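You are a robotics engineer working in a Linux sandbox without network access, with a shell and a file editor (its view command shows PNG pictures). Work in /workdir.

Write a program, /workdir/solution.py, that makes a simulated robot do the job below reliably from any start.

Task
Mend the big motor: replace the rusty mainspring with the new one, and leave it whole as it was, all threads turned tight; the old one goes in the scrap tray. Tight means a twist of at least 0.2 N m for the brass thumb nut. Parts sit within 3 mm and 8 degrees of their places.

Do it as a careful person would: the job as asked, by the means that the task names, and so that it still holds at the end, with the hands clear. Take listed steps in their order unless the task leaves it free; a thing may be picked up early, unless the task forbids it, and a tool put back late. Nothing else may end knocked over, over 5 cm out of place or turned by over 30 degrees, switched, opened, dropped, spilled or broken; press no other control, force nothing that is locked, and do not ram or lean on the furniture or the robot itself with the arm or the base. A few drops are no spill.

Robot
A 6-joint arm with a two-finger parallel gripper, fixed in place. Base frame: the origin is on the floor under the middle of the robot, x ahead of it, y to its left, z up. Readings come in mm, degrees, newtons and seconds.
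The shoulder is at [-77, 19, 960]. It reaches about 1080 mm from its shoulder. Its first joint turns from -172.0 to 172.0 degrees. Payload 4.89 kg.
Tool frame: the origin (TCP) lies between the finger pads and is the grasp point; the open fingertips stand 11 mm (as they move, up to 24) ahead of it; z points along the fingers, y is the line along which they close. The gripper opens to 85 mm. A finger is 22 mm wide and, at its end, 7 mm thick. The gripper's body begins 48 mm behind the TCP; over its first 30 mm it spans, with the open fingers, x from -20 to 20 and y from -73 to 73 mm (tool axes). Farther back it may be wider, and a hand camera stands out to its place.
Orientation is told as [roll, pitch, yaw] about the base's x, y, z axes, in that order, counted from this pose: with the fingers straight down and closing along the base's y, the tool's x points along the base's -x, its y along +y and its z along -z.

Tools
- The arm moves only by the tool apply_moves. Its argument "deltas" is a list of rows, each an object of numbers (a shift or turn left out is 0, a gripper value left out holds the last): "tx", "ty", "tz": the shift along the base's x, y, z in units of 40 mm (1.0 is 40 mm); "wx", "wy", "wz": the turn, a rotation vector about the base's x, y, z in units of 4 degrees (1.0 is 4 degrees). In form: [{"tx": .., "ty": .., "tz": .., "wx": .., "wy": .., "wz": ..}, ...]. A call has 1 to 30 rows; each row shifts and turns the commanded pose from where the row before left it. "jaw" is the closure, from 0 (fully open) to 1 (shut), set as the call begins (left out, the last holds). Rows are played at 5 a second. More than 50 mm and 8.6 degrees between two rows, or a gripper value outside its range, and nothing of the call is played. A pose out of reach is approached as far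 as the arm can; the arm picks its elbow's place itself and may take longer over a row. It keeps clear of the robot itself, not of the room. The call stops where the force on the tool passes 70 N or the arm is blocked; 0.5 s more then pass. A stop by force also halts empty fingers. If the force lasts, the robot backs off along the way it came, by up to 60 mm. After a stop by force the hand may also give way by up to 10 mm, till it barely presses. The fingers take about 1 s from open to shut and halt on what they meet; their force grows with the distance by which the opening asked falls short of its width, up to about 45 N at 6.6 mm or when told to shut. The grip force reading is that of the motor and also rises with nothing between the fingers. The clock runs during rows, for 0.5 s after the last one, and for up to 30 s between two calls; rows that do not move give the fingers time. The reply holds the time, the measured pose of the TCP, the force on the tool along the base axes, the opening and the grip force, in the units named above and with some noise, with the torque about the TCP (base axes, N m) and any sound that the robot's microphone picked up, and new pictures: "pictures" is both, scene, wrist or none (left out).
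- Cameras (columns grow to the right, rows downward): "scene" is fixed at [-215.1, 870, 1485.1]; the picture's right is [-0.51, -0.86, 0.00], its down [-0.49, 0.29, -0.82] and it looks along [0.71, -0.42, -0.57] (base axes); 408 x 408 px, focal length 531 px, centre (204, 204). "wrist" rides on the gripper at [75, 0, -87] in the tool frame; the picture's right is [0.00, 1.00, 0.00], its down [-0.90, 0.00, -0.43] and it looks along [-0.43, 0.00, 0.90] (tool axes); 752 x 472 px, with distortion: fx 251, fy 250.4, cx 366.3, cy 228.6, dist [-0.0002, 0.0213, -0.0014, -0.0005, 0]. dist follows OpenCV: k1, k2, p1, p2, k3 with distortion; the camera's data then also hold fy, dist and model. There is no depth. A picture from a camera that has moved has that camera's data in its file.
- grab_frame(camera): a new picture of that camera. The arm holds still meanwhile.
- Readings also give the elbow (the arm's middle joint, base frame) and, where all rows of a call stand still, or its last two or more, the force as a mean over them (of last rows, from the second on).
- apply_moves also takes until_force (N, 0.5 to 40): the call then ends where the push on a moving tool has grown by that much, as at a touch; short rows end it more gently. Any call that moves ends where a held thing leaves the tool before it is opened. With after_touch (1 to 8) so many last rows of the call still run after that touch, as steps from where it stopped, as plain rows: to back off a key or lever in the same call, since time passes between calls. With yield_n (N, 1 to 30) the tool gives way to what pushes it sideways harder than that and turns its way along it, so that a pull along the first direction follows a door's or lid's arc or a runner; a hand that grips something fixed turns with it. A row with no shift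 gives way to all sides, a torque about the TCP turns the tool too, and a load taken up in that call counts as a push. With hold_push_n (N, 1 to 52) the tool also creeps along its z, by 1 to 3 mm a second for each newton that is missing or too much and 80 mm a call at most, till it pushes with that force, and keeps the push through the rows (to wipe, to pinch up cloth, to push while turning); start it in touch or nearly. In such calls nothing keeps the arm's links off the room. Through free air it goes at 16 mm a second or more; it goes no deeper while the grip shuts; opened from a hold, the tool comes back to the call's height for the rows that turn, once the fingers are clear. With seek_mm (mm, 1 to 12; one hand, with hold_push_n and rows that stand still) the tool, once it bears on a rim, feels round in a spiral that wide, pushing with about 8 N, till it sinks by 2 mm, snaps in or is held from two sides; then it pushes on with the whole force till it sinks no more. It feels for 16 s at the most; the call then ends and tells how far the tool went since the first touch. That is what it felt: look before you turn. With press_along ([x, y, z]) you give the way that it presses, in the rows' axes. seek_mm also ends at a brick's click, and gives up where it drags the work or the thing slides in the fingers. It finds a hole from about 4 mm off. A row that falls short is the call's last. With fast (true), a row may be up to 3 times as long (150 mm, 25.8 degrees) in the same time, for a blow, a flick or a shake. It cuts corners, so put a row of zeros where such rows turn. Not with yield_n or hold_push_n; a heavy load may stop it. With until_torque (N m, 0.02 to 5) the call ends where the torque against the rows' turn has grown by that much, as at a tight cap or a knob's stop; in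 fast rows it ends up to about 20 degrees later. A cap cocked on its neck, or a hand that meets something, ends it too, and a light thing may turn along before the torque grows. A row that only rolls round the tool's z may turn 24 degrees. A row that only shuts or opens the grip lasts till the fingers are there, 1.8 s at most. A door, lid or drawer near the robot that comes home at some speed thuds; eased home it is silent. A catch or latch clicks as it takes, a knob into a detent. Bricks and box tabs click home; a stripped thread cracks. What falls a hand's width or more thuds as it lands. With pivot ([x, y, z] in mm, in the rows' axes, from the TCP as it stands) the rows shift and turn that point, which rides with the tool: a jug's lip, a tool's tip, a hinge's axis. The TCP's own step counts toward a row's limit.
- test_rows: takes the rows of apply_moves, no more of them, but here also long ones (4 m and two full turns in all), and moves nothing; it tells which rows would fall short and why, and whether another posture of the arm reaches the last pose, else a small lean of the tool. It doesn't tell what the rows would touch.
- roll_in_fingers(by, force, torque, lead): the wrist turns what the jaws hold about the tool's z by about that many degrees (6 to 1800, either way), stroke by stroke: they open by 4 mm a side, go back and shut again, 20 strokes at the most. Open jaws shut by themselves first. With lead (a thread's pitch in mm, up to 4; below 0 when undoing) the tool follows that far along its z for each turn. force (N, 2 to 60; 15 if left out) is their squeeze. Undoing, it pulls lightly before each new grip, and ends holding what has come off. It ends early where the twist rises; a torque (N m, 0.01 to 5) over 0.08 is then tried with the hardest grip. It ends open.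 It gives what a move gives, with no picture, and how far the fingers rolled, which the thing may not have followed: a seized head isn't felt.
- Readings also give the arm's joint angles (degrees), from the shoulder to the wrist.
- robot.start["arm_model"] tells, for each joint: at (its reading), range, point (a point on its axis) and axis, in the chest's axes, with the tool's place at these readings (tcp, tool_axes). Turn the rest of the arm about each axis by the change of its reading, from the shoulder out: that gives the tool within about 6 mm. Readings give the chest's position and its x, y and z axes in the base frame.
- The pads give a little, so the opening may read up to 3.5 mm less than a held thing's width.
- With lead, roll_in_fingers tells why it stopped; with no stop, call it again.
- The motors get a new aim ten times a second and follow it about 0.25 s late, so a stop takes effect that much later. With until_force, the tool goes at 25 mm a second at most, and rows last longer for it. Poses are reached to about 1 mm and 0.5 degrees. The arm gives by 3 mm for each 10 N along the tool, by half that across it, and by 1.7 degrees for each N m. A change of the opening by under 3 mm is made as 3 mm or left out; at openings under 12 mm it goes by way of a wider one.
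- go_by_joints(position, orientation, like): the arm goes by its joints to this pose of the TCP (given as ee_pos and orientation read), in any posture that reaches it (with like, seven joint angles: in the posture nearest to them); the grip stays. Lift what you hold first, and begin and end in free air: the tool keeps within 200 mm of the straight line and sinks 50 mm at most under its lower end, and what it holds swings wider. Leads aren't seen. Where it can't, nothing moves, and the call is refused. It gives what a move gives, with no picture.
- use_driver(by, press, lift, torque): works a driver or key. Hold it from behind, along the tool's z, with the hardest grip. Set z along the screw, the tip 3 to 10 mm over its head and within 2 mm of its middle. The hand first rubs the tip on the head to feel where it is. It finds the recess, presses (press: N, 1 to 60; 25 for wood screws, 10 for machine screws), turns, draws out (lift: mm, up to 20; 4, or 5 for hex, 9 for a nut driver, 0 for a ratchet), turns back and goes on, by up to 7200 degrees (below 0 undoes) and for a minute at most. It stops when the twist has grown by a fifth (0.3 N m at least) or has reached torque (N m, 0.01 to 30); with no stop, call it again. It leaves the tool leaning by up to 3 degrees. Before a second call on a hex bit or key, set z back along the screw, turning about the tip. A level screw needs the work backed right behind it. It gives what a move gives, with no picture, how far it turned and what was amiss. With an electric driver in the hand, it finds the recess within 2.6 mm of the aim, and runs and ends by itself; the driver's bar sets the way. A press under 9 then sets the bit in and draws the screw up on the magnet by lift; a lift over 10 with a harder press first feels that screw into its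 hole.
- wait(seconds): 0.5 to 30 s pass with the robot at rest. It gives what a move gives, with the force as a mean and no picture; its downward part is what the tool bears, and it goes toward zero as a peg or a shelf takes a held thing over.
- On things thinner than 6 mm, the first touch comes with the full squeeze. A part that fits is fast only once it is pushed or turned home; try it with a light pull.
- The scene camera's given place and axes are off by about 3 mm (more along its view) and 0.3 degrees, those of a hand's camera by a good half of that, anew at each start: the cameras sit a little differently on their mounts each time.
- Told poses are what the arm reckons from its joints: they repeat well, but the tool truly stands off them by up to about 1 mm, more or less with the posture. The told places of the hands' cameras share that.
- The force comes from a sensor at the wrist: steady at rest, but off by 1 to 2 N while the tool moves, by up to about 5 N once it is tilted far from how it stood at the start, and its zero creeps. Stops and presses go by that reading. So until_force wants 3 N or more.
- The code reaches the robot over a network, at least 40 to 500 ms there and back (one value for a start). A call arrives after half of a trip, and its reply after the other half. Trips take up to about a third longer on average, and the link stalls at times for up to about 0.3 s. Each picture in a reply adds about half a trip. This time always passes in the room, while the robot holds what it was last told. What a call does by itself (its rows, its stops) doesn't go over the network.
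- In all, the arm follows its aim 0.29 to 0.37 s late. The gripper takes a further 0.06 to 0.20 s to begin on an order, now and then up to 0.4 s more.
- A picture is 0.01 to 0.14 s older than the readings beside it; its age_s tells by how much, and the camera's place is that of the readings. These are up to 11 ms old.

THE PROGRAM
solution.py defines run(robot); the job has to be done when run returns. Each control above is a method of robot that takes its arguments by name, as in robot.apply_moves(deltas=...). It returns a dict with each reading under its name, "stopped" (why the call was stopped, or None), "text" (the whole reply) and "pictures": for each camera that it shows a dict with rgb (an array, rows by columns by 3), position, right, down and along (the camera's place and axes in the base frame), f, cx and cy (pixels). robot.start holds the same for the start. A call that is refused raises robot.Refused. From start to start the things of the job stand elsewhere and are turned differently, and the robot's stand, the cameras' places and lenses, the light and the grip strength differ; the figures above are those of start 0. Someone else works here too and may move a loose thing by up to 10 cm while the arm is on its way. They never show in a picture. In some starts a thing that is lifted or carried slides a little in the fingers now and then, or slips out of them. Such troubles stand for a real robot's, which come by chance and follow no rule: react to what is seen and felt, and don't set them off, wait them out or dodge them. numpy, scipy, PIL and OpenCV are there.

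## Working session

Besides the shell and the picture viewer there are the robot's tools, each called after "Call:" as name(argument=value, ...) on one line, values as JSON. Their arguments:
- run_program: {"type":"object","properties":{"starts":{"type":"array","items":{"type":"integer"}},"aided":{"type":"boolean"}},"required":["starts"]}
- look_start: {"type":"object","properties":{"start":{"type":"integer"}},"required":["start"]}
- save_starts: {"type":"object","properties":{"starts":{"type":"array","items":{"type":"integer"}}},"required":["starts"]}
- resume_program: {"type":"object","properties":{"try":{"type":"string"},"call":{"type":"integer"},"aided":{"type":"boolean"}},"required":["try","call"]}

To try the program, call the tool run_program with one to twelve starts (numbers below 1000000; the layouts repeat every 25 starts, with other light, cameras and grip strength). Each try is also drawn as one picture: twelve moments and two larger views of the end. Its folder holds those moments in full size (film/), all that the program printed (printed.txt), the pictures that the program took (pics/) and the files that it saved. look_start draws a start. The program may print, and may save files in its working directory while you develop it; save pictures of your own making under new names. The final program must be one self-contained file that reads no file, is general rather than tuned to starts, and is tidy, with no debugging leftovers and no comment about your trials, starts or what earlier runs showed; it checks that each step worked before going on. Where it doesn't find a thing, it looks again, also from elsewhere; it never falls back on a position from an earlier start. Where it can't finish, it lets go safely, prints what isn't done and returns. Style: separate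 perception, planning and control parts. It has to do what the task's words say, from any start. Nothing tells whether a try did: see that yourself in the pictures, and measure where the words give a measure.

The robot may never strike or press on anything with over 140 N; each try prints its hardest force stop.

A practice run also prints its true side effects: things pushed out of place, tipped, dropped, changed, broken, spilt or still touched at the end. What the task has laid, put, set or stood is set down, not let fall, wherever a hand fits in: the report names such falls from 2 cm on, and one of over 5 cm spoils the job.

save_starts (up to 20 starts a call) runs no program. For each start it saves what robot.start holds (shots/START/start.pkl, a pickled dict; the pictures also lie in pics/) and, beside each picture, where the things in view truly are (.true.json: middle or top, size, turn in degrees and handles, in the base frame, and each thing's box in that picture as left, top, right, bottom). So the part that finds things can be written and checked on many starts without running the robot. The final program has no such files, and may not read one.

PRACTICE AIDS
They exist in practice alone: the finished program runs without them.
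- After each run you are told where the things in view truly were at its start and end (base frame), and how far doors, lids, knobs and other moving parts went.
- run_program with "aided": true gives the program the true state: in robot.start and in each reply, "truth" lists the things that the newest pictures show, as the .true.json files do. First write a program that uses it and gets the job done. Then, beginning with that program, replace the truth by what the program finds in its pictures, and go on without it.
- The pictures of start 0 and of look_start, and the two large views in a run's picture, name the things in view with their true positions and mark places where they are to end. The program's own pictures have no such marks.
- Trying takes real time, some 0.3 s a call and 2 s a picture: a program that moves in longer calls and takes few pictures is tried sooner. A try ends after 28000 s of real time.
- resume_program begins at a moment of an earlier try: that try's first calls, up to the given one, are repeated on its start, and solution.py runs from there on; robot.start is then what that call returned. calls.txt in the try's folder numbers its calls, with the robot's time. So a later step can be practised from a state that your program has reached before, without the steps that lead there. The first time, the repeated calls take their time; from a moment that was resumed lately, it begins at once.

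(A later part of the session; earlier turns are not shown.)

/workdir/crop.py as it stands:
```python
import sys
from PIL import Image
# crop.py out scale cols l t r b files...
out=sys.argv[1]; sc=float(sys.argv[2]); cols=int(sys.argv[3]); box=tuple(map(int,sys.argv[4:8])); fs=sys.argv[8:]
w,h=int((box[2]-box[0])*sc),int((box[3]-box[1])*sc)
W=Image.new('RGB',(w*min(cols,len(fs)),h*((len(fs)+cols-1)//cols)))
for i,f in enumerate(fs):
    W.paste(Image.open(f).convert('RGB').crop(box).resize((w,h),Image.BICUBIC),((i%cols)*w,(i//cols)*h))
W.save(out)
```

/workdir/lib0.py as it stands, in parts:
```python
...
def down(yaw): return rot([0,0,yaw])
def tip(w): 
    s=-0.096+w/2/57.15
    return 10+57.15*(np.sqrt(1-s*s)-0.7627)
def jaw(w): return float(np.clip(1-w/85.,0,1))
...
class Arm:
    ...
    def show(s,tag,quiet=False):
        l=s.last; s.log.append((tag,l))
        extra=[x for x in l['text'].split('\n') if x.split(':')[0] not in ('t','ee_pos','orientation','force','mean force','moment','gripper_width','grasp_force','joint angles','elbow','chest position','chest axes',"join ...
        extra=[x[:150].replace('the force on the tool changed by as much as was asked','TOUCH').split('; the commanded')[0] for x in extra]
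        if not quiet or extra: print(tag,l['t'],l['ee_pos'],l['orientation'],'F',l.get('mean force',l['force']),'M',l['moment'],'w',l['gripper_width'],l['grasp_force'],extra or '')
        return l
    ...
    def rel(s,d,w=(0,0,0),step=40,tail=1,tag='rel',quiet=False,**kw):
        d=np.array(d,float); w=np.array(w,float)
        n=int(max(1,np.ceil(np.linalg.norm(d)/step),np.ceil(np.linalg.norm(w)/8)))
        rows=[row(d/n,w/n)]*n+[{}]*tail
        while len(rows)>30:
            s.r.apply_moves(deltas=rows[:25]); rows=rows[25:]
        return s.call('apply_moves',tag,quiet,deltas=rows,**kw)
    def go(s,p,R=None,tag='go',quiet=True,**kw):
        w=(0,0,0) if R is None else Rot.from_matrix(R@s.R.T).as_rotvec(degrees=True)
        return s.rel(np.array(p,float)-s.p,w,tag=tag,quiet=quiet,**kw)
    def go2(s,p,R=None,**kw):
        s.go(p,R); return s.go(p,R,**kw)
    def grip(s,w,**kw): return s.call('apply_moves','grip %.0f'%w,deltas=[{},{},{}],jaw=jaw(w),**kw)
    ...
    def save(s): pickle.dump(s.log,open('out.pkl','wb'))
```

View /workdir/pics/a.png

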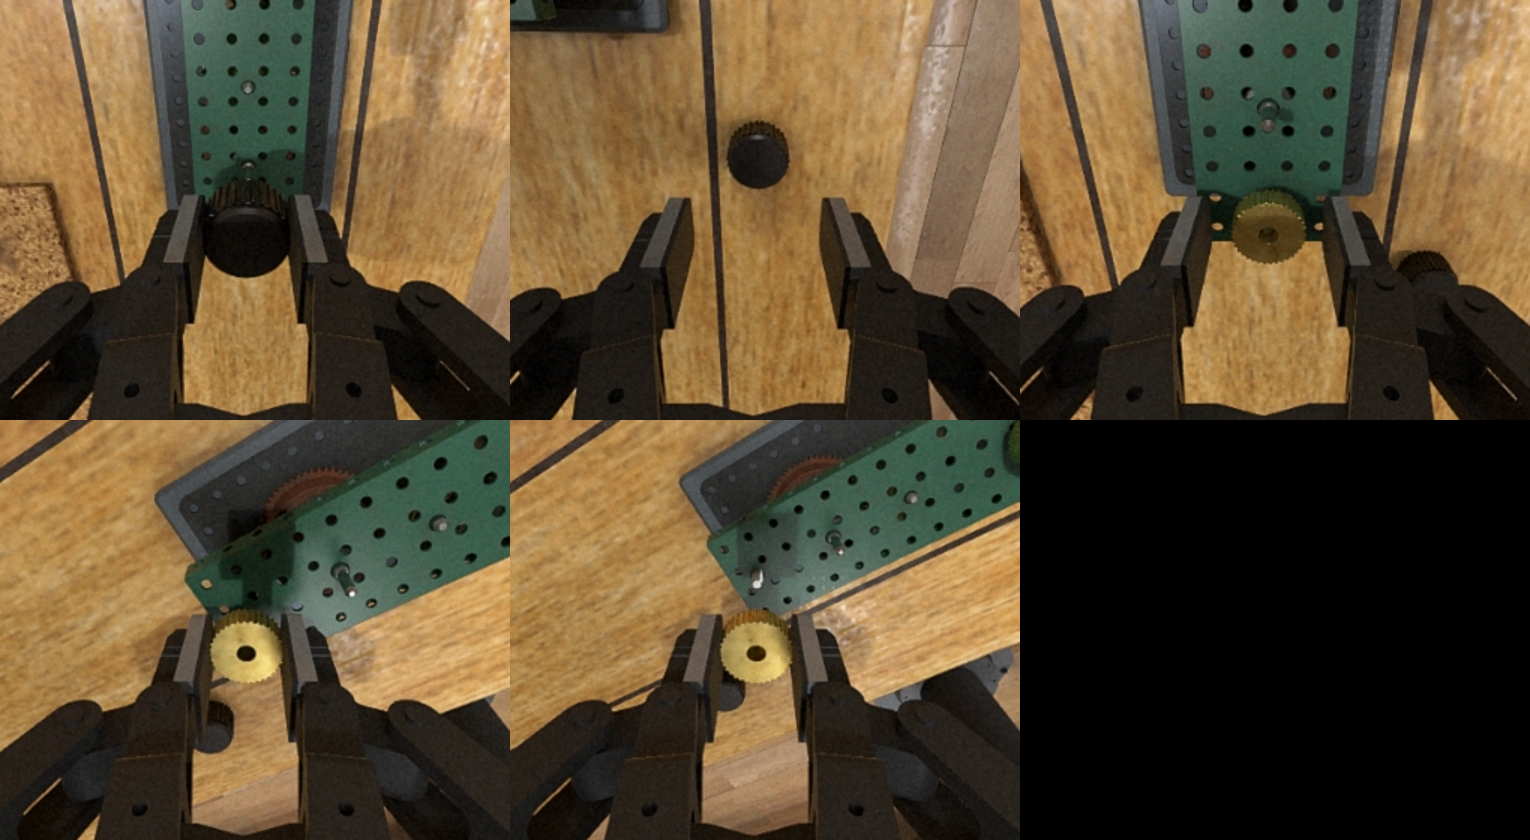

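```bash
cd /workdir
cat > exp.py <<'E'
def run(robot):
    a=Arm(robot)
    c=np.array([576.2,689.4,0])
    def tilt(yaw,t): return down(yaw)@Rot.from_euler('y',t,degrees=True).as_matrix()
    a.go(c+Z*850-V*45,tilt(45,-25),pictures='wrist')
    a.go(c+Z*880,down(135),jaw=jaw(70))
    a.go2(c+Z*(804+tip(51)),down(135),pictures='wrist')
    a.grip(0)
    for i in range(5): a.rel(Z*4,step=2,tail=2,tag='pull')
    a.rel(Z*25,pictures='wrist')
    p=c-U*190+V*0
    a.go(p+Z*880,down(135),pictures='wrist'); a.go(p+Z*(758+tip(51)+8),down(135))
    a.rel(-Z*12,step=1,until_force=3,tag='set')
    a.grip(70); a.rel(Z*70,pictures='wrist')
    a.go(c+Z*880,down(135),jaw=0)
    a.go(c+Z*850+U*20,down(135),pictures='wrist')
    a.go(c+Z*860,down(45),pictures='wrist')
    a.go(c+Z*860+V*50,down(45),pictures='wrist')
    a.go(c+Z*830-V*60,tilt(45,-25),pictures='wrist')
    a.go(c+Z*805-V*55,tilt(45,-45),pictures='wrist')
    a.save()
E
cat lib0.py exp.py > solution.py
```

```text
(no output)
```

Call:
resume_program(try="runs/006_start0", call=46, aided=true)

```text
start 0: the program ran to its end; ended at 515 s after 22 calls; force stops 0; side effects: none; picture: runs/007_start0/film.png
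truly, at the start (base frame, mm): new mainspring middle [653.0, 514.0, 769.0], turned -103.0 degrees; green top plate middle [576.0, 689.0, 812.0], turned -45.0 degrees; brass thumb nut middle [531.0, 734.0, 824.0], turned -45.0 degrees; brass thumb nut middle [621.0, 645.0, 824.0], turned -45.0 degrees; black winding knob middle [559.0, 706.0, 832.0], turned -45.0 degrees; rusty mainspring middle [559.0, 706.0, 785.0], turned -45.0 degrees; scrap tray top [785.0, 474.0, 764.0], turned -45.0 degrees
truly, at the end (base frame, mm): new mainspring middle [653.0, 514.0, 769.0], turned -103.0 degrees; ratchet wheel middle [559.0, 706.0, 804.0], turned -45.0 degrees; brass train wheel middle [585.0, 681.0, 795.0], turned -45.0 degrees; green top plate middle [443.0, 824.0, 766.0], turned -45.0 degrees; brass thumb nut middle [371.0, 768.0, 766.0], turned 135.0 degrees; brass thumb nut middle [331.0, 810.0, 766.0], turned -45.0 degrees; black winding knob middle [413.0, 726.0, 769.0], turned -45.0 degrees; rusty mainspring middle [559.0, 706.0, 785.0], turned -45.0 degrees; scrap tray top [785.0, 474.0, 764.0], turned -45.0 degrees; big clockwork motor middle [576.0, 689.0, 798.0], turned -45.0 degrees; hand tachometer middle [799.0, 763.0, 772.0], turned 123.0 degrees; broken mainspring middle [820.0, 639.0, 764.0], turned -45.0 degrees; scrap tray middle [785.0, 474.0, 772.0], turned -45.0 degrees; cork work board middle [605.0, 979.0, 764.0], turned -44.0 degrees; kitchen scale tare button middle [936.0, 526.0, 779.0], slid to -0.0 (shut 0.0, open 2.0); kitchen scale middle [958.0, 626.0, 769.0], turned -45.0 degrees
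truly, parts that move: electric motor reversing lever turns from 0 (shut) to 28 (open) degrees: 0 at the start, 0 to 0 on the way, 0 at the end; tachometer spindle turns from 0 (shut) to 360 (open) degrees: -0 at the start, -0 to -0 on the way, -0 at the end; tachometer pointer turns from 0 (shut) to 270 (open) degrees: 0 at the start, 0 to 0 on the way, 0 at the end; zero button slides from 0 (shut) to 3 (open) mm: -0 at the start, -0 to -0 on the way, -0 at the end; smooth black motor brake lever turns from 0 (shut) to -22 (open) degrees: 0 at the start, 0 to 0 on the way, 0 at the end; smooth black motor reversing lever turns from 0 (shut) to -20 (open) degrees: 0 at the start, 0 to 0 on the way, 0 at the end; kitchen scale tare button slides from 0 (shut) to 2 (open) mm: -0 at the start, -0 to -0 on the way, -0 at the end
grip 0 484.3 [576.2, 689.1, 824.4] [0.0, -0.2, 134.7] F [0.94, -0.38, -0.22] M [0.1, 0.28, 0.0] w 50.7 43.8 
pull 485.9 [576.3, 689.0, 828.3] [0.0, -0.2, 134.7] F [0.65, -0.35, -1.51] M [0.06, 0.1, 0.0] w 50.7 44.7 
pull 487.5 [576.4, 689.2, 832.5] [0.0, -0.2, 134.7] F [0.21, -0.21, -1.87] M [0.01, 0.01, 0.0] w 50.7 43.7 
pull 489.1 [576.1, 689.1, 836.7] [0.0, -0.2, 134.7] F [0.01, -0.42, -1.69] M [0.05, 0.0, 0.0] w 50.7 43.7 
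pull 490.7 [576.3, 689.3, 840.4] [0.0, -0.2, 134.7] F [0.32, -0.38, -1.87] M [0.06, 0.1, -0.01] w 50.7 44.1 
pull 492.2 [576.2, 689.2, 844.1] [0.0, -0.2, 134.7] F [0.31, -0.2, -1.67] M [0.02, 0.09, 0.0] w 50.7 44.5 
rel 493.4 [576.6, 689.4, 869.4] [0.0, -0.2, 134.7] F [0.5, -1.1, -2.1] M [0.15, 0.08, 0.0] w 50.7 43.5 
set 499.9 [442.2, 823.8, 780.0] [-0.1, 0.0, 135.1] F [0.5, 0.3, 0.3] M [0.01, 0.06, 0.0] w 50.7 44.6 ['stopped in row 10: TOUCH']
grip 70 501.7 [442.2, 823.8, 780.0] [-0.1, 0.0, 135.1] F [0.14, -0.36, 0.24] M [0.07, 0.05, 0.0] w 70.4 0.0 
rel 503.1 [441.8, 823.4, 850.5] [-0.1, 0.0, 135.1] F [0.3, -0.1, -0.6] M [-0.01, 0.05, -0.01] w 70.4 0.1
```

```bash
cd /workdir; P=runs/007_start0/pics; ls $P/*wrist.png | xargs -n1 basename | tr '\n' ' '; python3 crop.py pics/a.png 2.4 2 210 110 530 330 $(ls $P/*wrist.png | tail -10| sed -n '1p;6p;7p;8p;9p;10p')
```

```text
060_wrist.png 061_wrist.png 065_wrist.png 072_wrist.png 073_wrist.png 077_wrist.png 080_wrist.png 081_wrist.png 082_wrist.png 083_wrist.png 084_wrist.png 
```

View /workdir/pics/a.png

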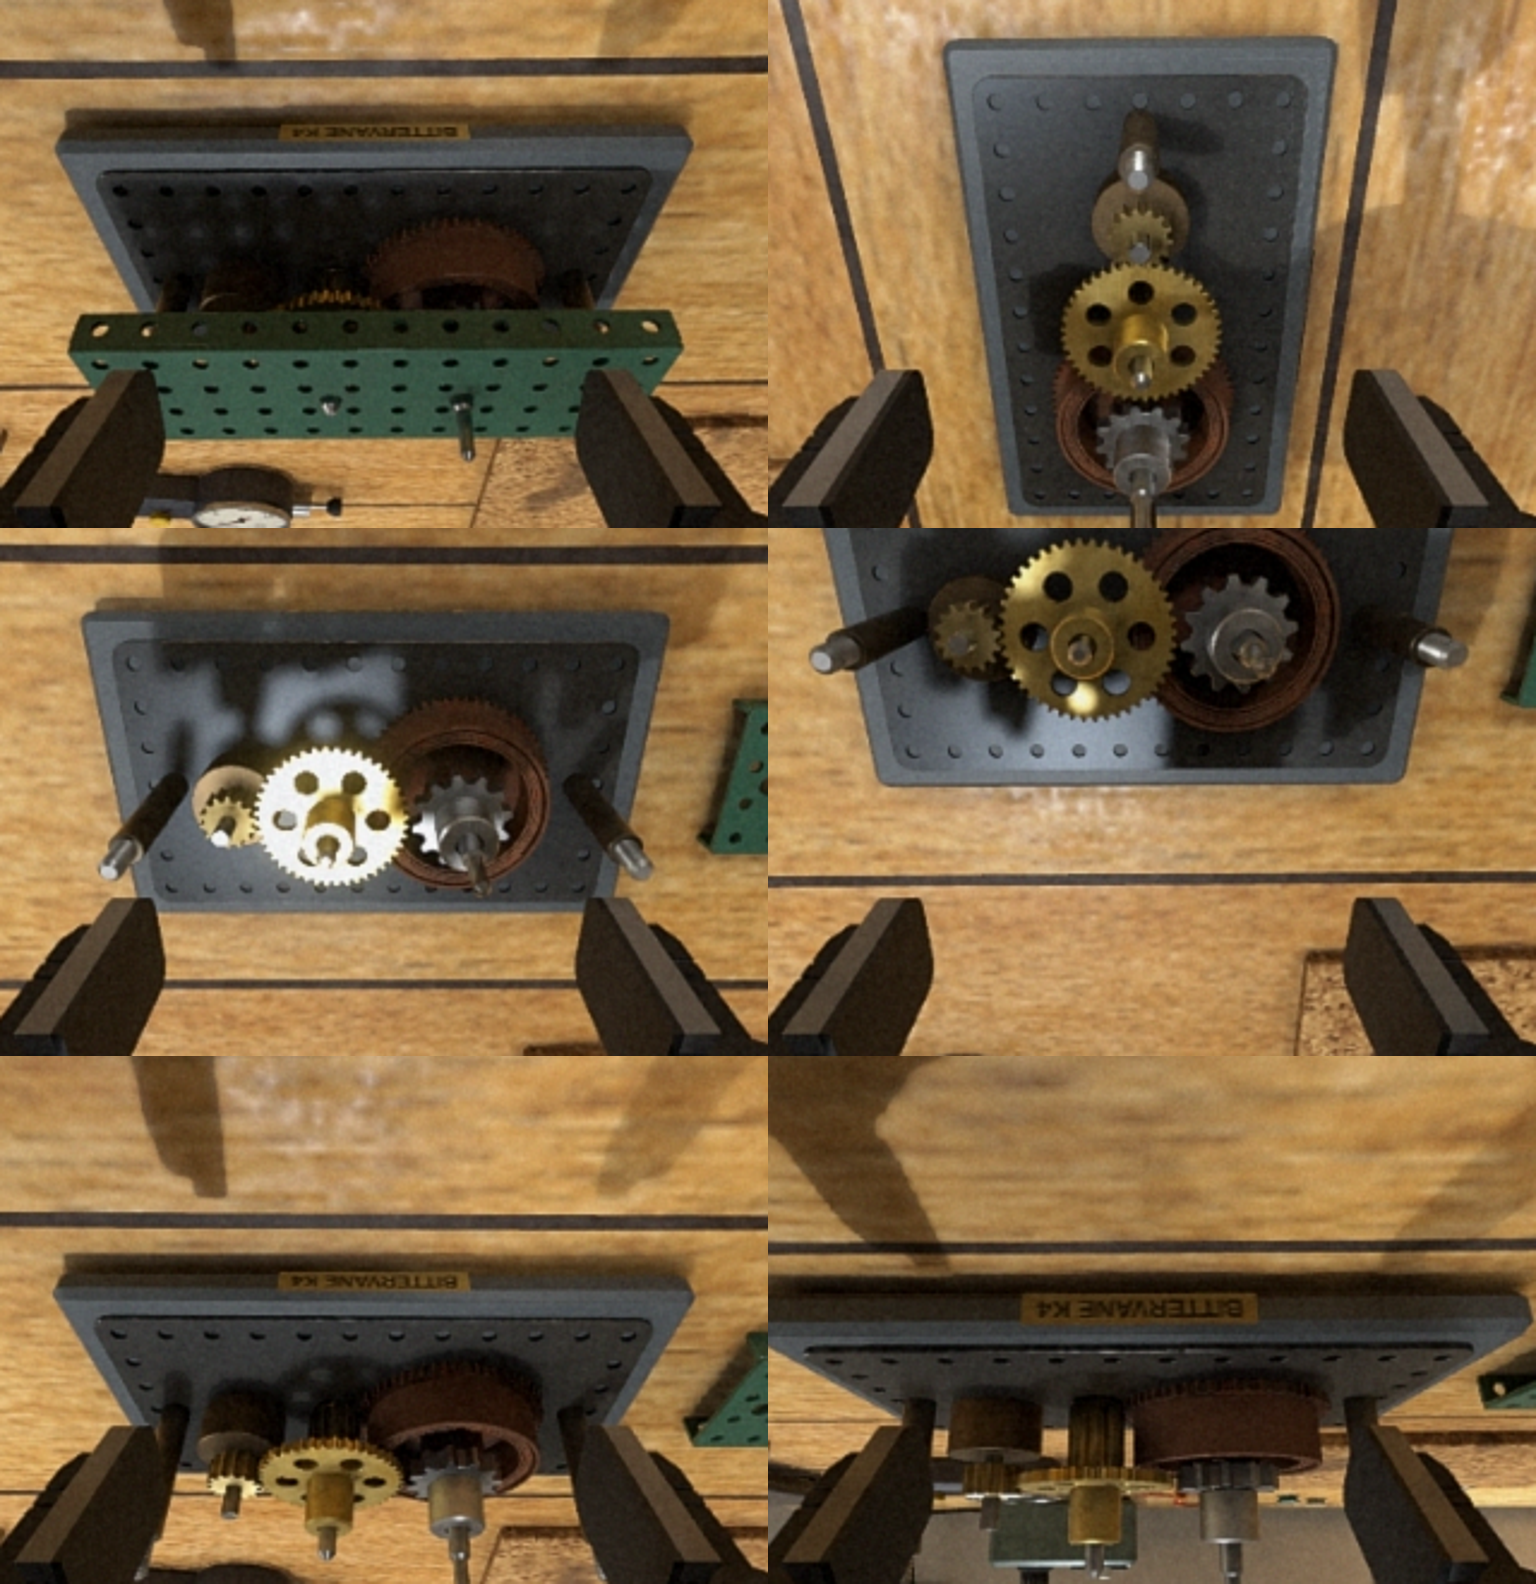

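```bash
cd /workdir
cat > vis0.py <<'E'
import numpy as np, cv2, pickle
from scipy.spatial.transform import Rotation as Rot
from scipy.optimize import least_squares
from scipy.signal import fftconvolve
class View:
    def __init__(s,pic,mount=np.zeros(6)):
        s.pic=pic; s.rgb=pic['rgb']; s.set(mount)
        s.K=np.array([[pic['f'],0,pic['cx']],[0,pic.get('fy',pic['f']),pic['cy']],[0,0,1.]]); s.dist=np.array(pic.get('dist',np.zeros(5)),float)
    def set(s,m):
        A=np.column_stack([s.pic['right'],s.pic['down'],s.pic['along']])
        s.p=s.pic['position']+A@m[:3]; s.A=A@Rot.from_rotvec(m[3:6],degrees=True).as_matrix(); return s
    def project(s,P):
        q=(np.asarray(P,float)-s.p)@s.A; x=q[...,0]/q[...,2]; y=q[...,1]/q[...,2]
        k1,k2,p1,p2,k3=s.dist; r=x*x+y*y; g=1+r*(k1+r*(k2+r*k3))
        return np.stack([s.K[0,0]*(x*g+2*p1*x*y+p2*(r+2*x*x))+s.K[0,2], s.K[1,1]*(y*g+p1*(r+2*y*y)+2*p2*x*y)+s.K[1,2]],-1)
    def ray(s,px):
        q=cv2.undistortPointsIter(np.array(px,float).reshape(-1,1,2),s.K,s.dist,None,None,(3,50,1e-9)).reshape(-1,2)
        d=np.c_[q,np.ones(len(q))]@s.A.T; return d.reshape(np.shape(px)[:-1]+(3,))
    def on(s,px,z):
        d=s.ray(px); return s.p+d*((z-s.p[2])/d[...,2])[...,None]
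    def patch(s,c,e1,e2,h1,h2,res):
        a=np.arange(-round(h1/res),round(h1/res)+1)*res; b=np.arange(-round(h2/res),round(h2/res)+1)*res
        P=c+a[None,:,None]*e1+b[:,None,None]*e2
        m=s.project(P).astype(np.float32)
        return cv2.remap(s.rgb,m[...,0],m[...,1],cv2.INTER_CUBIC)
X,Y,Z=np.eye(3); U=np.array([1,-1,0])/2**.5; V=np.array([1,1,0])/2**.5
def orient(img,sig,eps):
    f=cv2.GaussianBlur(np.sqrt(img.astype(np.float32)+4),(0,0),sig)
    gx=cv2.Sobel(f,cv2.CV_32F,1,0)/8*sig; gy=cv2.Sobel(f,cv2.CV_32F,0,1)/8*sig
    g=((gx+1j*gy)**2).sum(-1); return g/(np.abs(g)+eps**2)**.75/np.sqrt(np.abs(g)+1.)**.5
def ring(r,w):
    n=int(np.ceil(r+3*w)); y,x=np.mgrid[-n:n+1,-n:n+1]; k=np.exp(-.5*((np.hypot(x,y)-r)/w)**2); return k/k.sum()*np.exp(-2j*np.arctan2(y,x))
def peak(m):
    i,j=np.unravel_index(np.argmax(m),m.shape); o=[0,0]
    if 0<i<m.shape[0]-1 and 0<j<m.shape[1]-1:
        o=[.5*(m[i,j-1]-m[i,j+1])/(m[i,j-1]-2*m[i,j]+m[i,j+1]),.5*(m[i-1,j]-m[i+1,j])/(m[i-1,j]-2*m[i,j]+m[i+1,j])]
    return np.array([j+o[0]-(m.shape[1]-1)/2,i+o[1]-(m.shape[0]-1)/2]),m[i,j]
def circle(v,c,r,search,res=.15,sig=.35):
    k=ring(r/res,.2/res); h=(k.shape[0]//2)*res+search
    g=orient(v.patch(c,X,Y,h,h,res),sig/res,.15)
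    m=fftconvolve(g,k,'valid').real
    o,sc=peak(m); return c+np.r_[o*res,0],sc
def load(run):
    L=pickle.load(open(f'runs/{run}/out.pkl','rb'))
    return [(l[1] if isinstance(l,tuple) else l) for l in L if 'wrist' in ((l[1] if isinstance(l,tuple) else l).get('pictures') or {})]
E
cat > t1.py <<'E'
from vis0 import *
R=load('004_start0'); vs=[View(r['pictures']['wrist']) for r in R][1:]
holes=np.array([[(i-5.5)*12.7,(j-1.5)*12.7,0] for i in range(12) for j in range(4)])
holes=holes[[np.hypot(abs(h[0])-63.5,h[1])>15 and np.hypot(h[0]+24,h[1])>18 for h in holes]]
x=np.r_[np.zeros(6),576.2,689.4,818,-45]
def W(x,h): return x[6:9]+Rot.from_euler('z',x[9],degrees=True).apply(h)
for it,srch in enumerate((4,2,1.2)):
    obs=[]
    for i,v in enumerate(vs):
        v.set(x[:6])
        for h in holes:
            p,sc=circle(v,W(x,h),2.05,srch)
            if sc>.3: obs.append((i,h,v.project(p),sc))
    def f(x):
        for v in vs: v.set(x[:6])
        return np.concatenate([vs[i].project(W(x,h))-px for i,h,px,sc in obs]+[x[:3]/20,x[3:6]/2])
    s=least_squares(f,x,loss='cauchy',f_scale=.4); x=s.x
    r=f(x)[:-6].reshape(-1,2); print(len(obs),x.round(2),np.median(np.hypot(*r.T)))
I=np.array([o[0] for o in obs])
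for i in range(len(vs)): print(i,(I==i).sum(),np.median(r[I==i],0).round(2),np.median(np.hypot(*r[I==i].T)).round(2))
np.save('mount0.npy',x)
E
python3 t1.py
```

```text
286 [ 1.4400e+00  1.1700e+00 -2.0700e+00 -1.5000e-01 -6.0000e-02  2.0000e-01
  5.7609e+02  6.9007e+02  8.1718e+02 -4.5100e+01] 0.3126190731062276
278 [ 1.3800e+00  3.6000e-01 -8.6000e-01 -2.3000e-01 -3.0000e-02  2.1000e-01
  5.7609e+02  6.9007e+02  8.1580e+02 -4.5120e+01] 0.26601334289186906
278 [ 1.4000e+00  3.3000e-01 -8.7000e-01 -2.4000e-01 -4.0000e-02  2.2000e-01
  5.7609e+02  6.9008e+02  8.1580e+02 -4.5120e+01] 0.27291008464177247
0 32 [-0.03 -0.3 ] 0.32
1 30 [-0.04  0.03] 0.23
2 28 [0.05 0.05] 0.17
3 25 [-0.13  0.01] 0.28
4 33 [0.01 0.05] 0.11
5 34 [ 0.12 -0.15] 0.3
6 32 [-0.08 -0.05] 0.16
7 33 [-0.09  0.21] 0.34
8 31 [0.23 0.04] 0.37
```

```bash
cd /workdir; cat > t2.py <<'E'
from vis0 import *
x=np.load('mount0.npy'); c=np.r_[x[6:8],0]
R=load('007_start0'); vs=[View(r['pictures']['wrist'],x[:6]) for r in R]
print(len(vs))
res=.1
def side(v):
    im=v.patch(c+Z*805,U,-Z,78,36,res); im=(255*(im/255.)**.6).astype(np.uint8)
    for z in range(770,841,5):
        y=int((805+36-z)/res); cv2.line(im,(0,y),(25,y),(255,0,0),1); cv2.putText(im,str(z),(28,y+4),0,.4,(255,255,0),1)
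        for u in range(-70,71,5): cv2.circle(im,(int((u+78)/res),y),1,(0,255,255) if u%10==0 else (255,0,255),-1)
    for u in range(-70,71,10): cv2.putText(im,str(u),(int((u+78)/res)-10,12),0,.4,(255,255,0),1)
    return im
cv2.imwrite('pics/a.png',np.vstack([side(vs[-1]),side(vs[-2])])[...,::-1])
E
python3 t2.py
```

```text
10
```

View /workdir/pics/a.png

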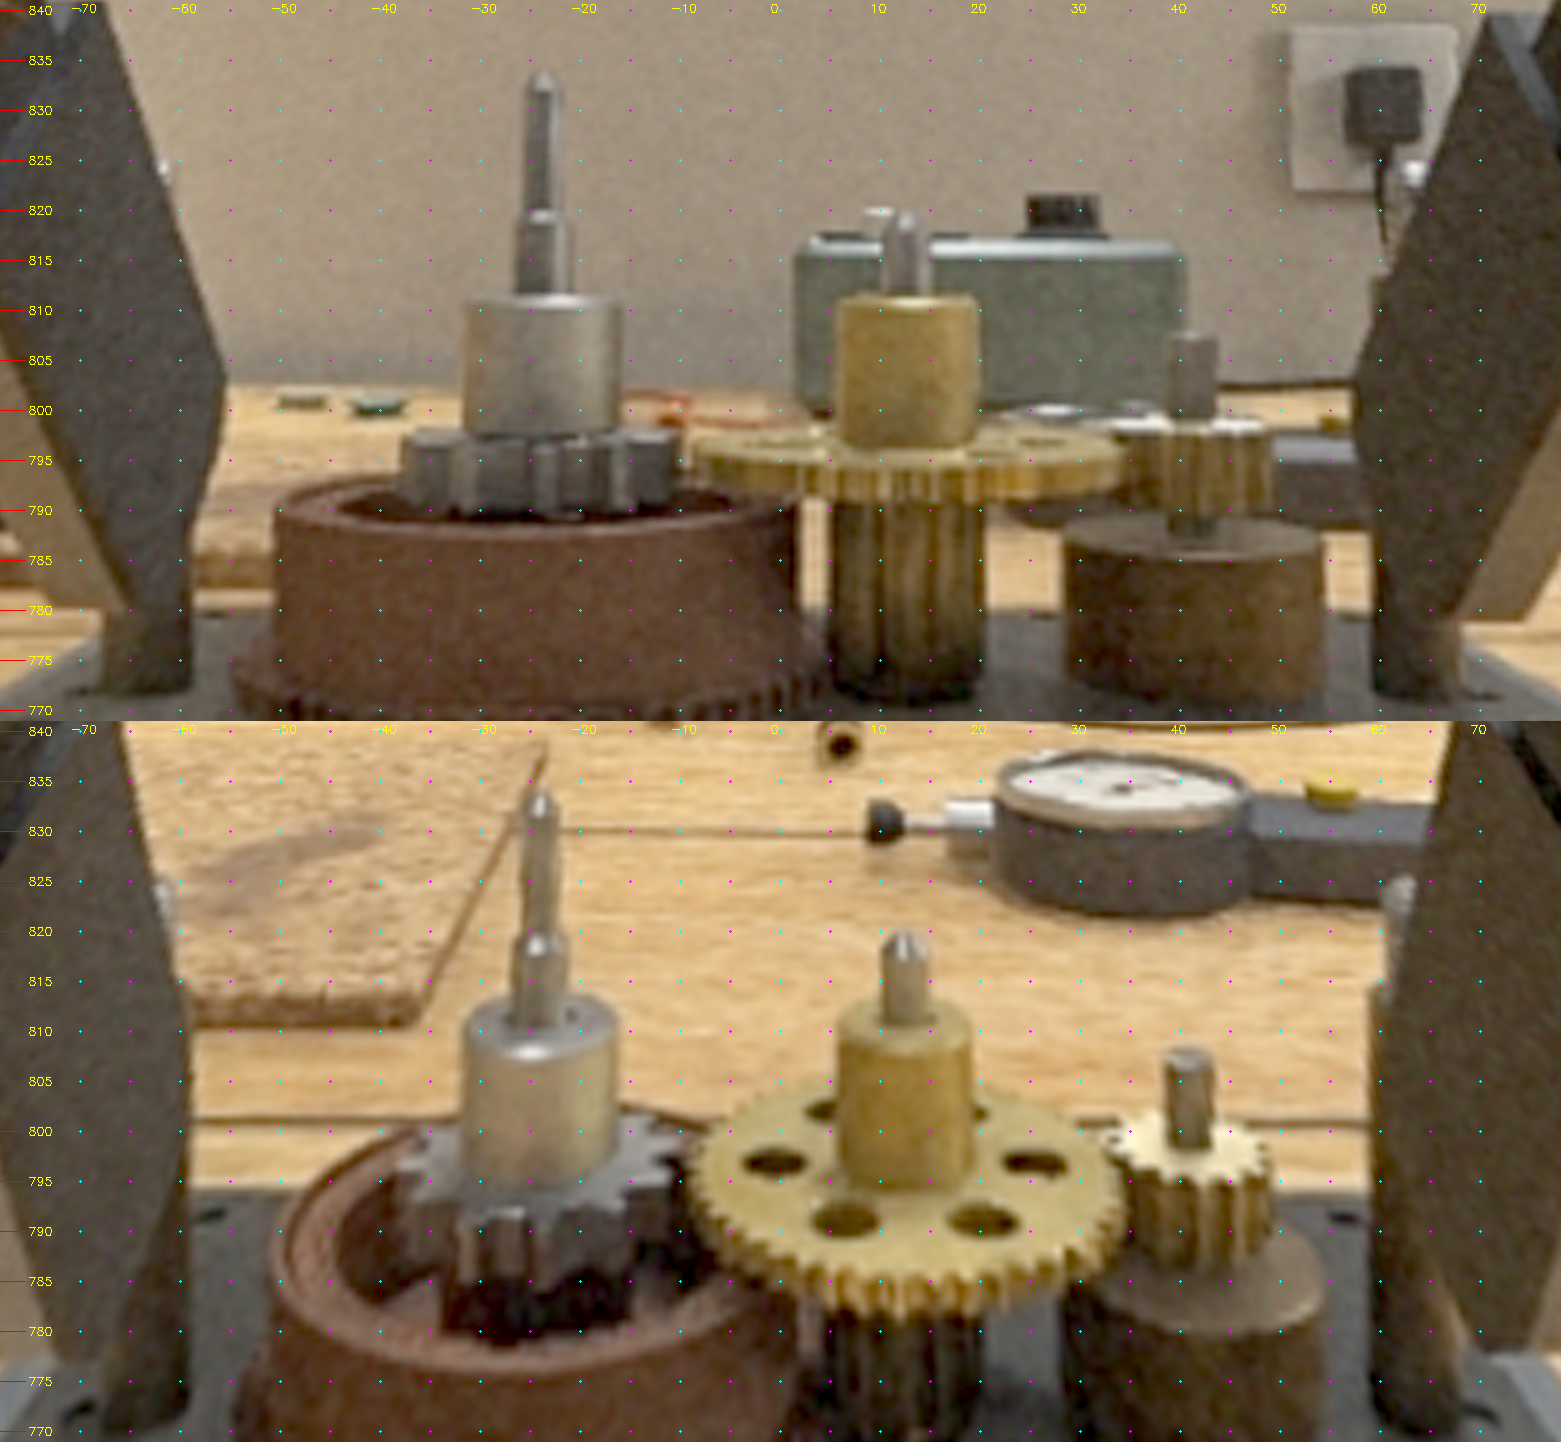

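```bash
cd /workdir; tail -3 runs/007_start0/calls.txt
cat > exp.py <<'E'
def run(robot):
    a=Arm(robot)
    c=np.array([576.1,690.0,0])
    a.rel(Z*60-V*20); a.go(c+Z*900,down(135))
    def pick(p,z,w,wo,lift):
        a.go([p[0],p[1],max(a.p[2],885)]); a.go([p[0],p[1],a.p[2]],down(135),jaw=jaw(wo))
        a.go2([p[0],p[1],z+tip(w)],down(135),pictures='wrist')
        a.grip(0)
        a.rel(Z*lift,step=3,tail=2,tag='pull')
        a.rel(Z*15,pictures='wrist')
    def park(p,z,w,wo):
        a.go([p[0],p[1],a.p[2]],down(135),pictures='wrist'); a.go([p[0],p[1],z+tip(w)+5],down(135))
        a.rel(-Z*12,step=1,until_force=3,tag='set')
        a.grip(wo); a.rel(Z*25,step=10,quiet=True,pictures='wrist'); a.go([p[0],p[1],890],pictures='wrist')
    pick(c-U*24,801,15.5,30,45); park(c-U*0-V*110,767,15.5,30)
    pick(c+U*12.4,800.5,13.5,28,48); park(c+U*70-V*110,784.5,13.5,28)
    pick(c-U*24,781,52,70,60); park(np.array([785,474,0]),769,52,66)
    a.go(c+Z*900,down(135),jaw=0)
    a.go(c+Z*865+U*20,down(135),pictures='wrist')
    a.go(c+Z*865,down(45),pictures='wrist')
    a.go(c+Z*885,down(135))
    pick(np.array([653,514.5,0]),765,52,70,20)
    a.go([a.p[0],a.p[1],875]); a.go(c-U*24+Z*875,down(135),pictures='wrist')
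    a.save()
E
cat lib0.py exp.py > solution.py
```

```text
66 511.3 s apply_moves
67 513.4 s apply_moves
68 515.0 s apply_moves
```

Call:
resume_program(try="runs/007_start0", call=68, aided=true)

```text
start 0: the program ran to its end; ended at 621 s after 54 calls; force stops 0; side effects: k4 barrel is still touched; picture: runs/008_start0/film.png
truly, at the start (base frame, mm): new mainspring middle [653.0, 514.0, 769.0], turned -103.0 degrees; green top plate middle [576.0, 689.0, 812.0], turned -45.0 degrees; brass thumb nut middle [531.0, 734.0, 824.0], turned -45.0 degrees; brass thumb nut middle [621.0, 645.0, 824.0], turned -45.0 degrees; black winding knob middle [559.0, 706.0, 832.0], turned -45.0 degrees; rusty mainspring middle [559.0, 706.0, 785.0], turned -45.0 degrees; scrap tray top [785.0, 474.0, 764.0], turned -45.0 degrees
truly, at the end (base frame, mm): new mainspring middle [560.0, 707.0, 859.0], turned -103.0 degrees; ratchet wheel middle [499.0, 613.0, 770.0], turned -45.0 degrees; brass train wheel middle [549.0, 563.0, 779.0], turned -45.0 degrees; green top plate middle [443.0, 824.0, 766.0], turned -45.0 degrees; brass thumb nut middle [371.0, 768.0, 766.0], turned 135.0 degrees; brass thumb nut middle [331.0, 810.0, 766.0], turned -45.0 degrees; black winding knob middle [413.0, 726.0, 769.0], turned -45.0 degrees; rusty mainspring middle [786.0, 475.0, 773.0], turned -40.0 degrees; scrap tray top [785.0, 474.0, 764.0], turned -45.0 degrees; big clockwork motor middle [576.0, 689.0, 798.0], turned -45.0 degrees; tachometer spindle middle [756.0, 830.0, 770.0], turned to -0.0 degrees (shut 0.0, open 360.0); tachometer pointer middle [790.0, 784.0, 781.0], turned to 0.0 degrees (shut 0.0, open 270.0); hand tachometer middle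 [799.0, 763.0, 772.0], turned 123.0 degrees; cork work board middle [605.0, 979.0, 764.0], turned -44.0 degrees; scrap tray middle [785.0, 474.0, 772.0], turned -45.0 degrees; kitchen scale middle [958.0, 626.0, 769.0], turned -45.0 degrees
truly, parts that move: smooth black clockwork motor winding square turns from 0 (shut) to -360 (open) degrees: 0 at the start, 0 to 0 on the way, 0 at the end; smooth black motor reversing lever turns from 0 (shut) to -20 (open) degrees: 0 at the start, 0 to 0 on the way, 0 at the end; zero button slides from 0 (shut) to 3 (open) mm: -0 at the start, -0 to -0 on the way, -0 at the end; kitchen scale tare button slides from 0 (shut) to 2 (open) mm: -0 at the start, -0 to -0 on the way, -0 at the end; tachometer spindle turns from 0 (shut) to 360 (open) degrees: -0 at the start, -0 to -0 on the way, -0 at the end; tachometer pointer turns from 0 (shut) to 270 (open) degrees: 0 at the start, 0 to 0 on the way, 0 at the end
rel 516.5 [522.7, 636.2, 865.0] [0.5, -44.8, 44.8] F [0.5, -1.0, -0.4] M [0.13, 0.09, 0.09] w 85.3 0.2 
grip 0 527.8 [558.8, 707.0, 824.8] [0.3, 0.0, 135.2] F [-0.72, -1.07, 0.09] M [0.04, 0.0, 0.02] w 16.0 45.0 
pull 532.0 [558.9, 706.7, 868.9] [0.2, 0.0, 135.2] F [0.34, -0.29, -0.92] M [-0.05, 0.06, 0.0] w 16.0 44.8 
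rel 533.1 [558.9, 707.1, 884.4] [0.3, 0.0, 135.2] F [0.3, -0.7, -0.9] M [0.09, 0.05, -0.01] w 16.0 44.9 
set 538.8 [498.4, 612.8, 790.7] [0.0, 0.0, 135.3] F [0.5, -0.7, 0.5] M [0.09, 0.1, 0.02] w 16.0 44.9 ['stopped in row 7: TOUCH']
grip 30 540.6 [498.4, 612.8, 790.7] [0.0, 0.0, 135.2] F [0.65, -0.46, 0.24] M [-0.01, 0.12, 0.02] w 29.6 0.1 
grip 0 551.3 [584.5, 681.3, 824.5] [0.0, 0.0, 134.7] F [-0.99, -1.92, -0.11] M [0.02, 0.08, 0.02] w 13.9 44.9 
pull 555.7 [584.6, 680.9, 872.6] [-0.1, 0.0, 134.7] F [0.28, -0.65, -0.84] M [0.06, 0.04, 0.0] w 13.9 45.2 
rel 556.9 [584.5, 681.0, 888.1] [-0.1, 0.0, 134.7] F [0.8, -0.1, -0.6] M [0.01, 0.14, 0.01] w 13.9 44.8 
set 562.6 [548.0, 563.1, 808.5] [-0.3, -0.2, 134.8] F [0.8, -0.4, 0.2] M [0.05, 0.13, 0.02] w 13.9 45.2 ['stopped in row 8: TOUCH']
grip 28 564.2 [548.0, 563.1, 808.5] [-0.3, -0.2, 134.8] F [0.68, -0.27, 0.27] M [0.02, 0.1, 0.01] w 27.9 0.0 
grip 0 575.8 [559.1, 706.5, 801.5] [0.0, -0.2, 134.8] F [0.37, -0.8, -0.37] M [0.05, 0.09, 0.0] w 52.0 43.1 
pull 581.0 [559.2, 706.6, 861.0] [0.0, -0.2, 134.8] F [0.17, -0.87, -1.7] M [0.14, 0.04, -0.01] w 52.0 42.9 
rel 582.2 [559.1, 706.7, 875.8] [0.0, -0.2, 134.8] F [0.3, -1.1, -1.3] M [0.15, 0.06, -0.02] w 52.0 43.2 
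set 588.7 [785.3, 474.8, 790.0] [0.1, -0.2, 134.7] F [0.2, -0.4, 0.7] M [0.05, 0.03, 0.01] w 51.7 42.9 ['stopped in row 6: TOUCH']
grip 66 590.5 [785.3, 474.8, 790.0] [0.1, -0.2, 134.7] F [0.33, -0.54, 0.15] M [0.01, 0.08, 0.02] w 66.0 0.0 
grip 0 613.2 [653.2, 514.4, 784.8] [0.3, 0.0, 135.0] F [0.26, -0.53, 0.19] M [0.02, 0.05, 0.01] w 52.0 43.1 
pull 615.7 [653.1, 514.6, 805.5] [0.3, 0.0, 135.0] F [0.31, -0.51, -1.46] M [-0.02, 0.0, 0.0] w 52.0 43.4 
rel 616.9 [653.5, 514.6, 820.4] [0.3, 0.0, 135.0] F [0.4, -0.5, -0.9] M [0.06, 0.05, 0.0] w 52.0 43.9
```

```bash
cd /workdir; P=runs/008_start0/pics; tail -1 runs/008_start0/calls.txt; ls $P/*wrist.png | wc -l;  python3 crop.py pics/a.png 2.2 4 280 160 460 330 $(ls $P/*wrist.png | sed -n '4p;5p;6p;7p;9p;10p;11p;12p;14p;16p;19p;21p') && python3 crop.py pics/b.png 2.4 2 210 130 540 330 $(ls $P/*wrist.png | sed -n '17p;18p') && python3 -c "
from PIL import Image
a=Image.open('pics/a.png');b=Image.open('pics/b.png');W=Image.new('RGB',(a.width,a.height+b.height));W.paste(a);W.paste(b,(0,a.height));W.save('pics/a.png')"
```

```text
122 620.6 s apply_moves
21
```

View /workdir/pics/a.png

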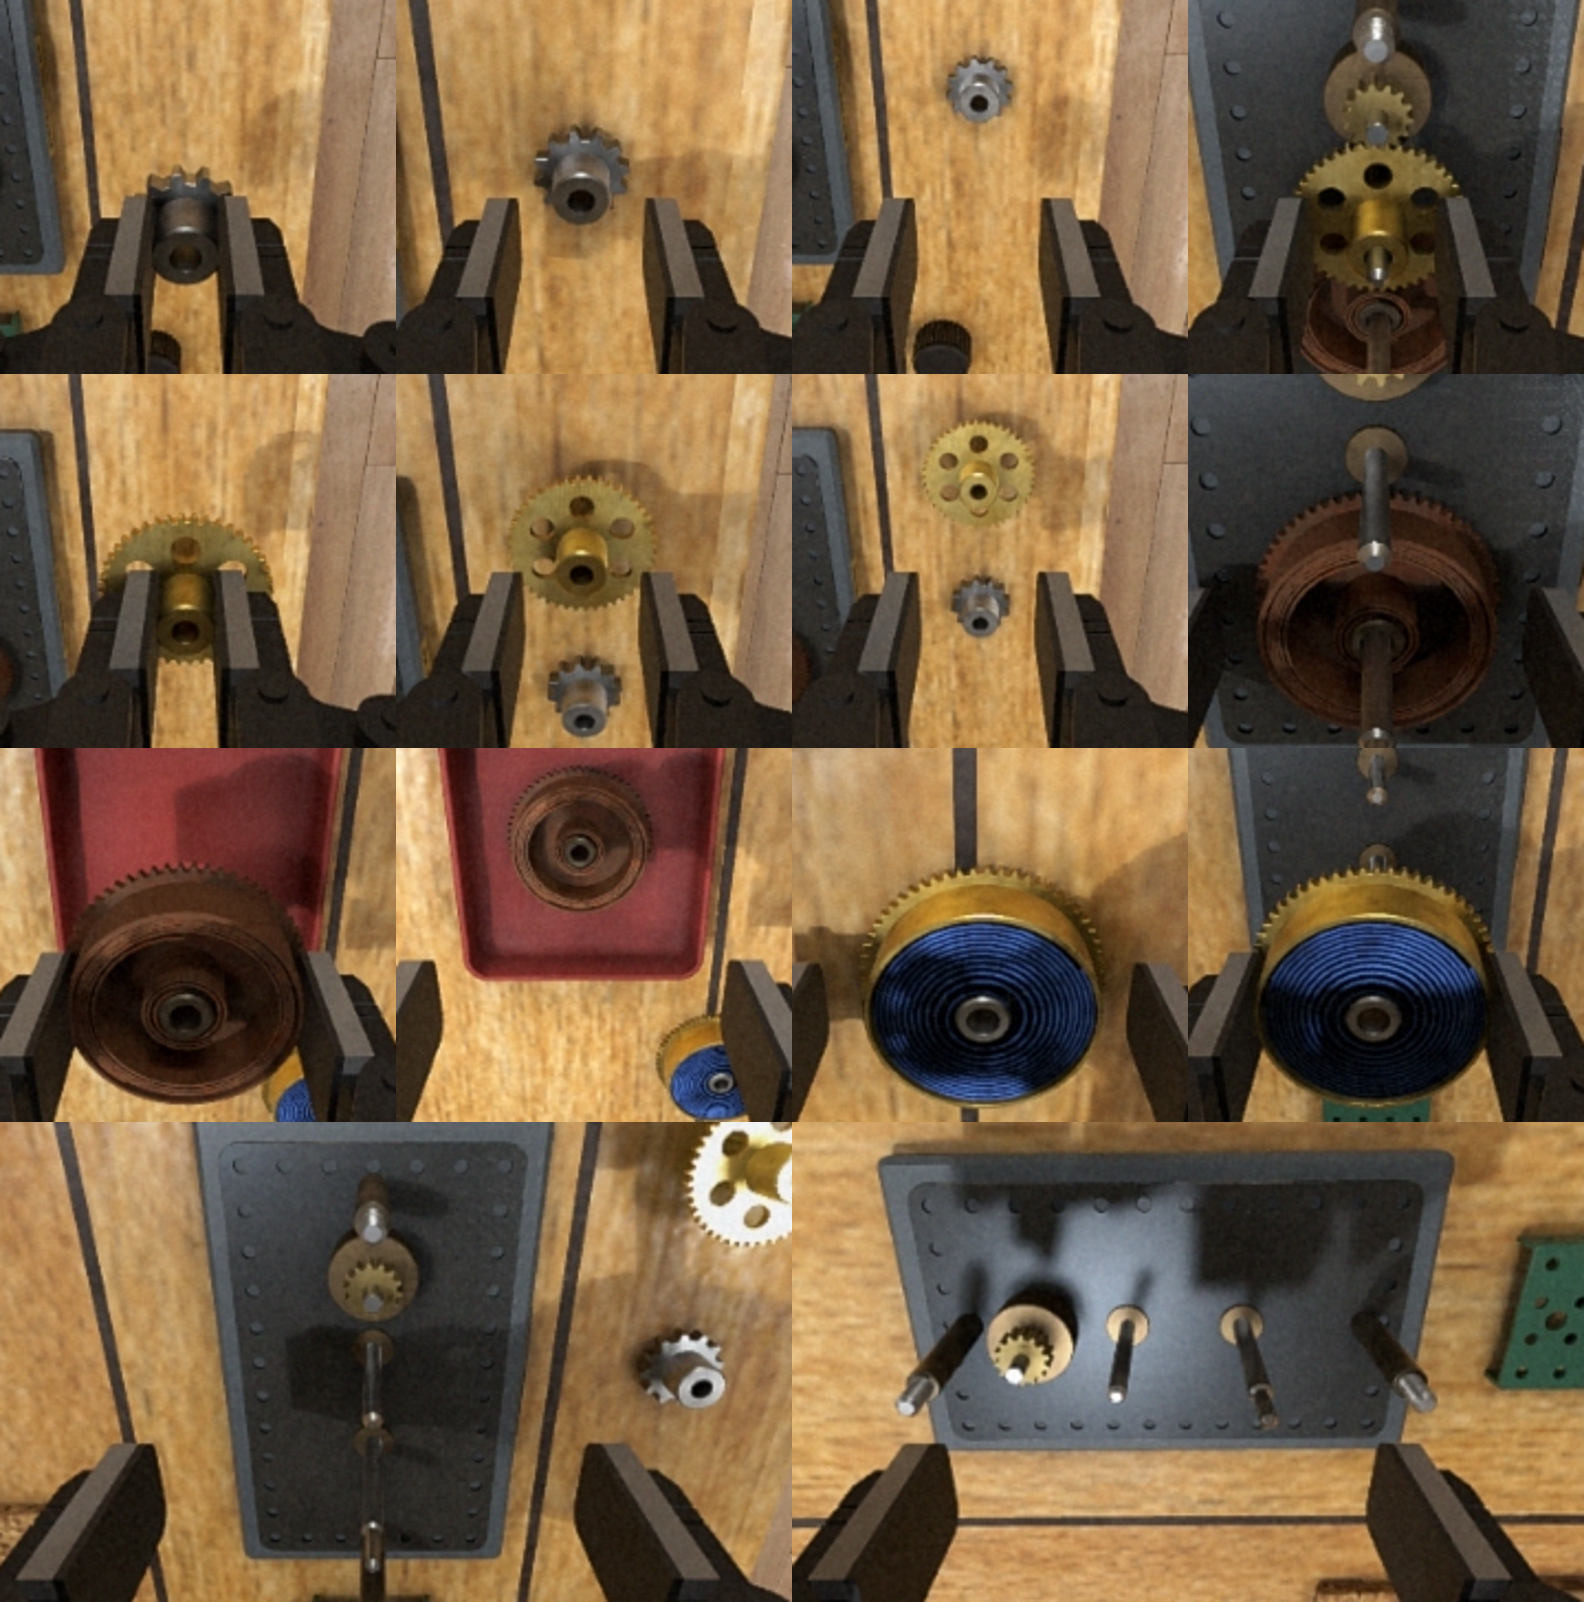

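```bash
cd /workdir
cat > exp.py <<'E'
def run(robot):
    a=Arm(robot)
    c=np.array([576.1,690.0,0])
    def probe(p,z0,depth,offs):
        for o in offs:
            q=p+U*o[0]+V*o[1]
            a.go(q+Z*z0,down(135)); a.go(q+Z*z0,down(135))
            a.rel(-Z*depth,step=2,until_force=6,tail=0,tag='  off %s'%(o,))
            a.rel(Z*(z0-a.p[2]),step=5,quiet=True)
    def put(p,z0,depth,wo):
        a.go([p[0],p[1],a.p[2]],down(135)); a.go2(p+Z*z0,down(135))
        a.rel(-Z*depth,step=2,until_force=6,tag='PUT')
        a.grip(wo); a.rel(Z*(890-a.p[2]),pictures='wrist',quiet=True)
    def pick(p,z,w,wo):
        a.go([p[0],p[1],890],down(135),jaw=jaw(wo))
        a.go2([p[0],p[1],z],down(135))
        a.grip(0)
        a.rel(Z*(890-z),pictures='wrist',quiet=True)
    offs=[(1,0),(2,0),(0,-1.5),(0,-2.5)]
    k=c-U*24
    probe(k,865,26,offs); put(k,865,68,66)
    pick((548,563.1),808.5,14,28); a.go(c+U*12.4+Z*890)
    probe(c+U*12.4,875,14,offs); put(c+U*12.4,875,55,28)
    pick((498.4,612.8),790.7,16,30); a.go(k+Z*890)
    probe(k,871,26,offs); put(k,871,52,30)
    pick((442.2,823.8),780.5,50,70); a.go(c+Z*890)
    probe(c,850,30,offs); put(c,850,30,70)
    a.save()
E
cat lib0.py exp.py > solution.py
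```

```text
(no output)
```

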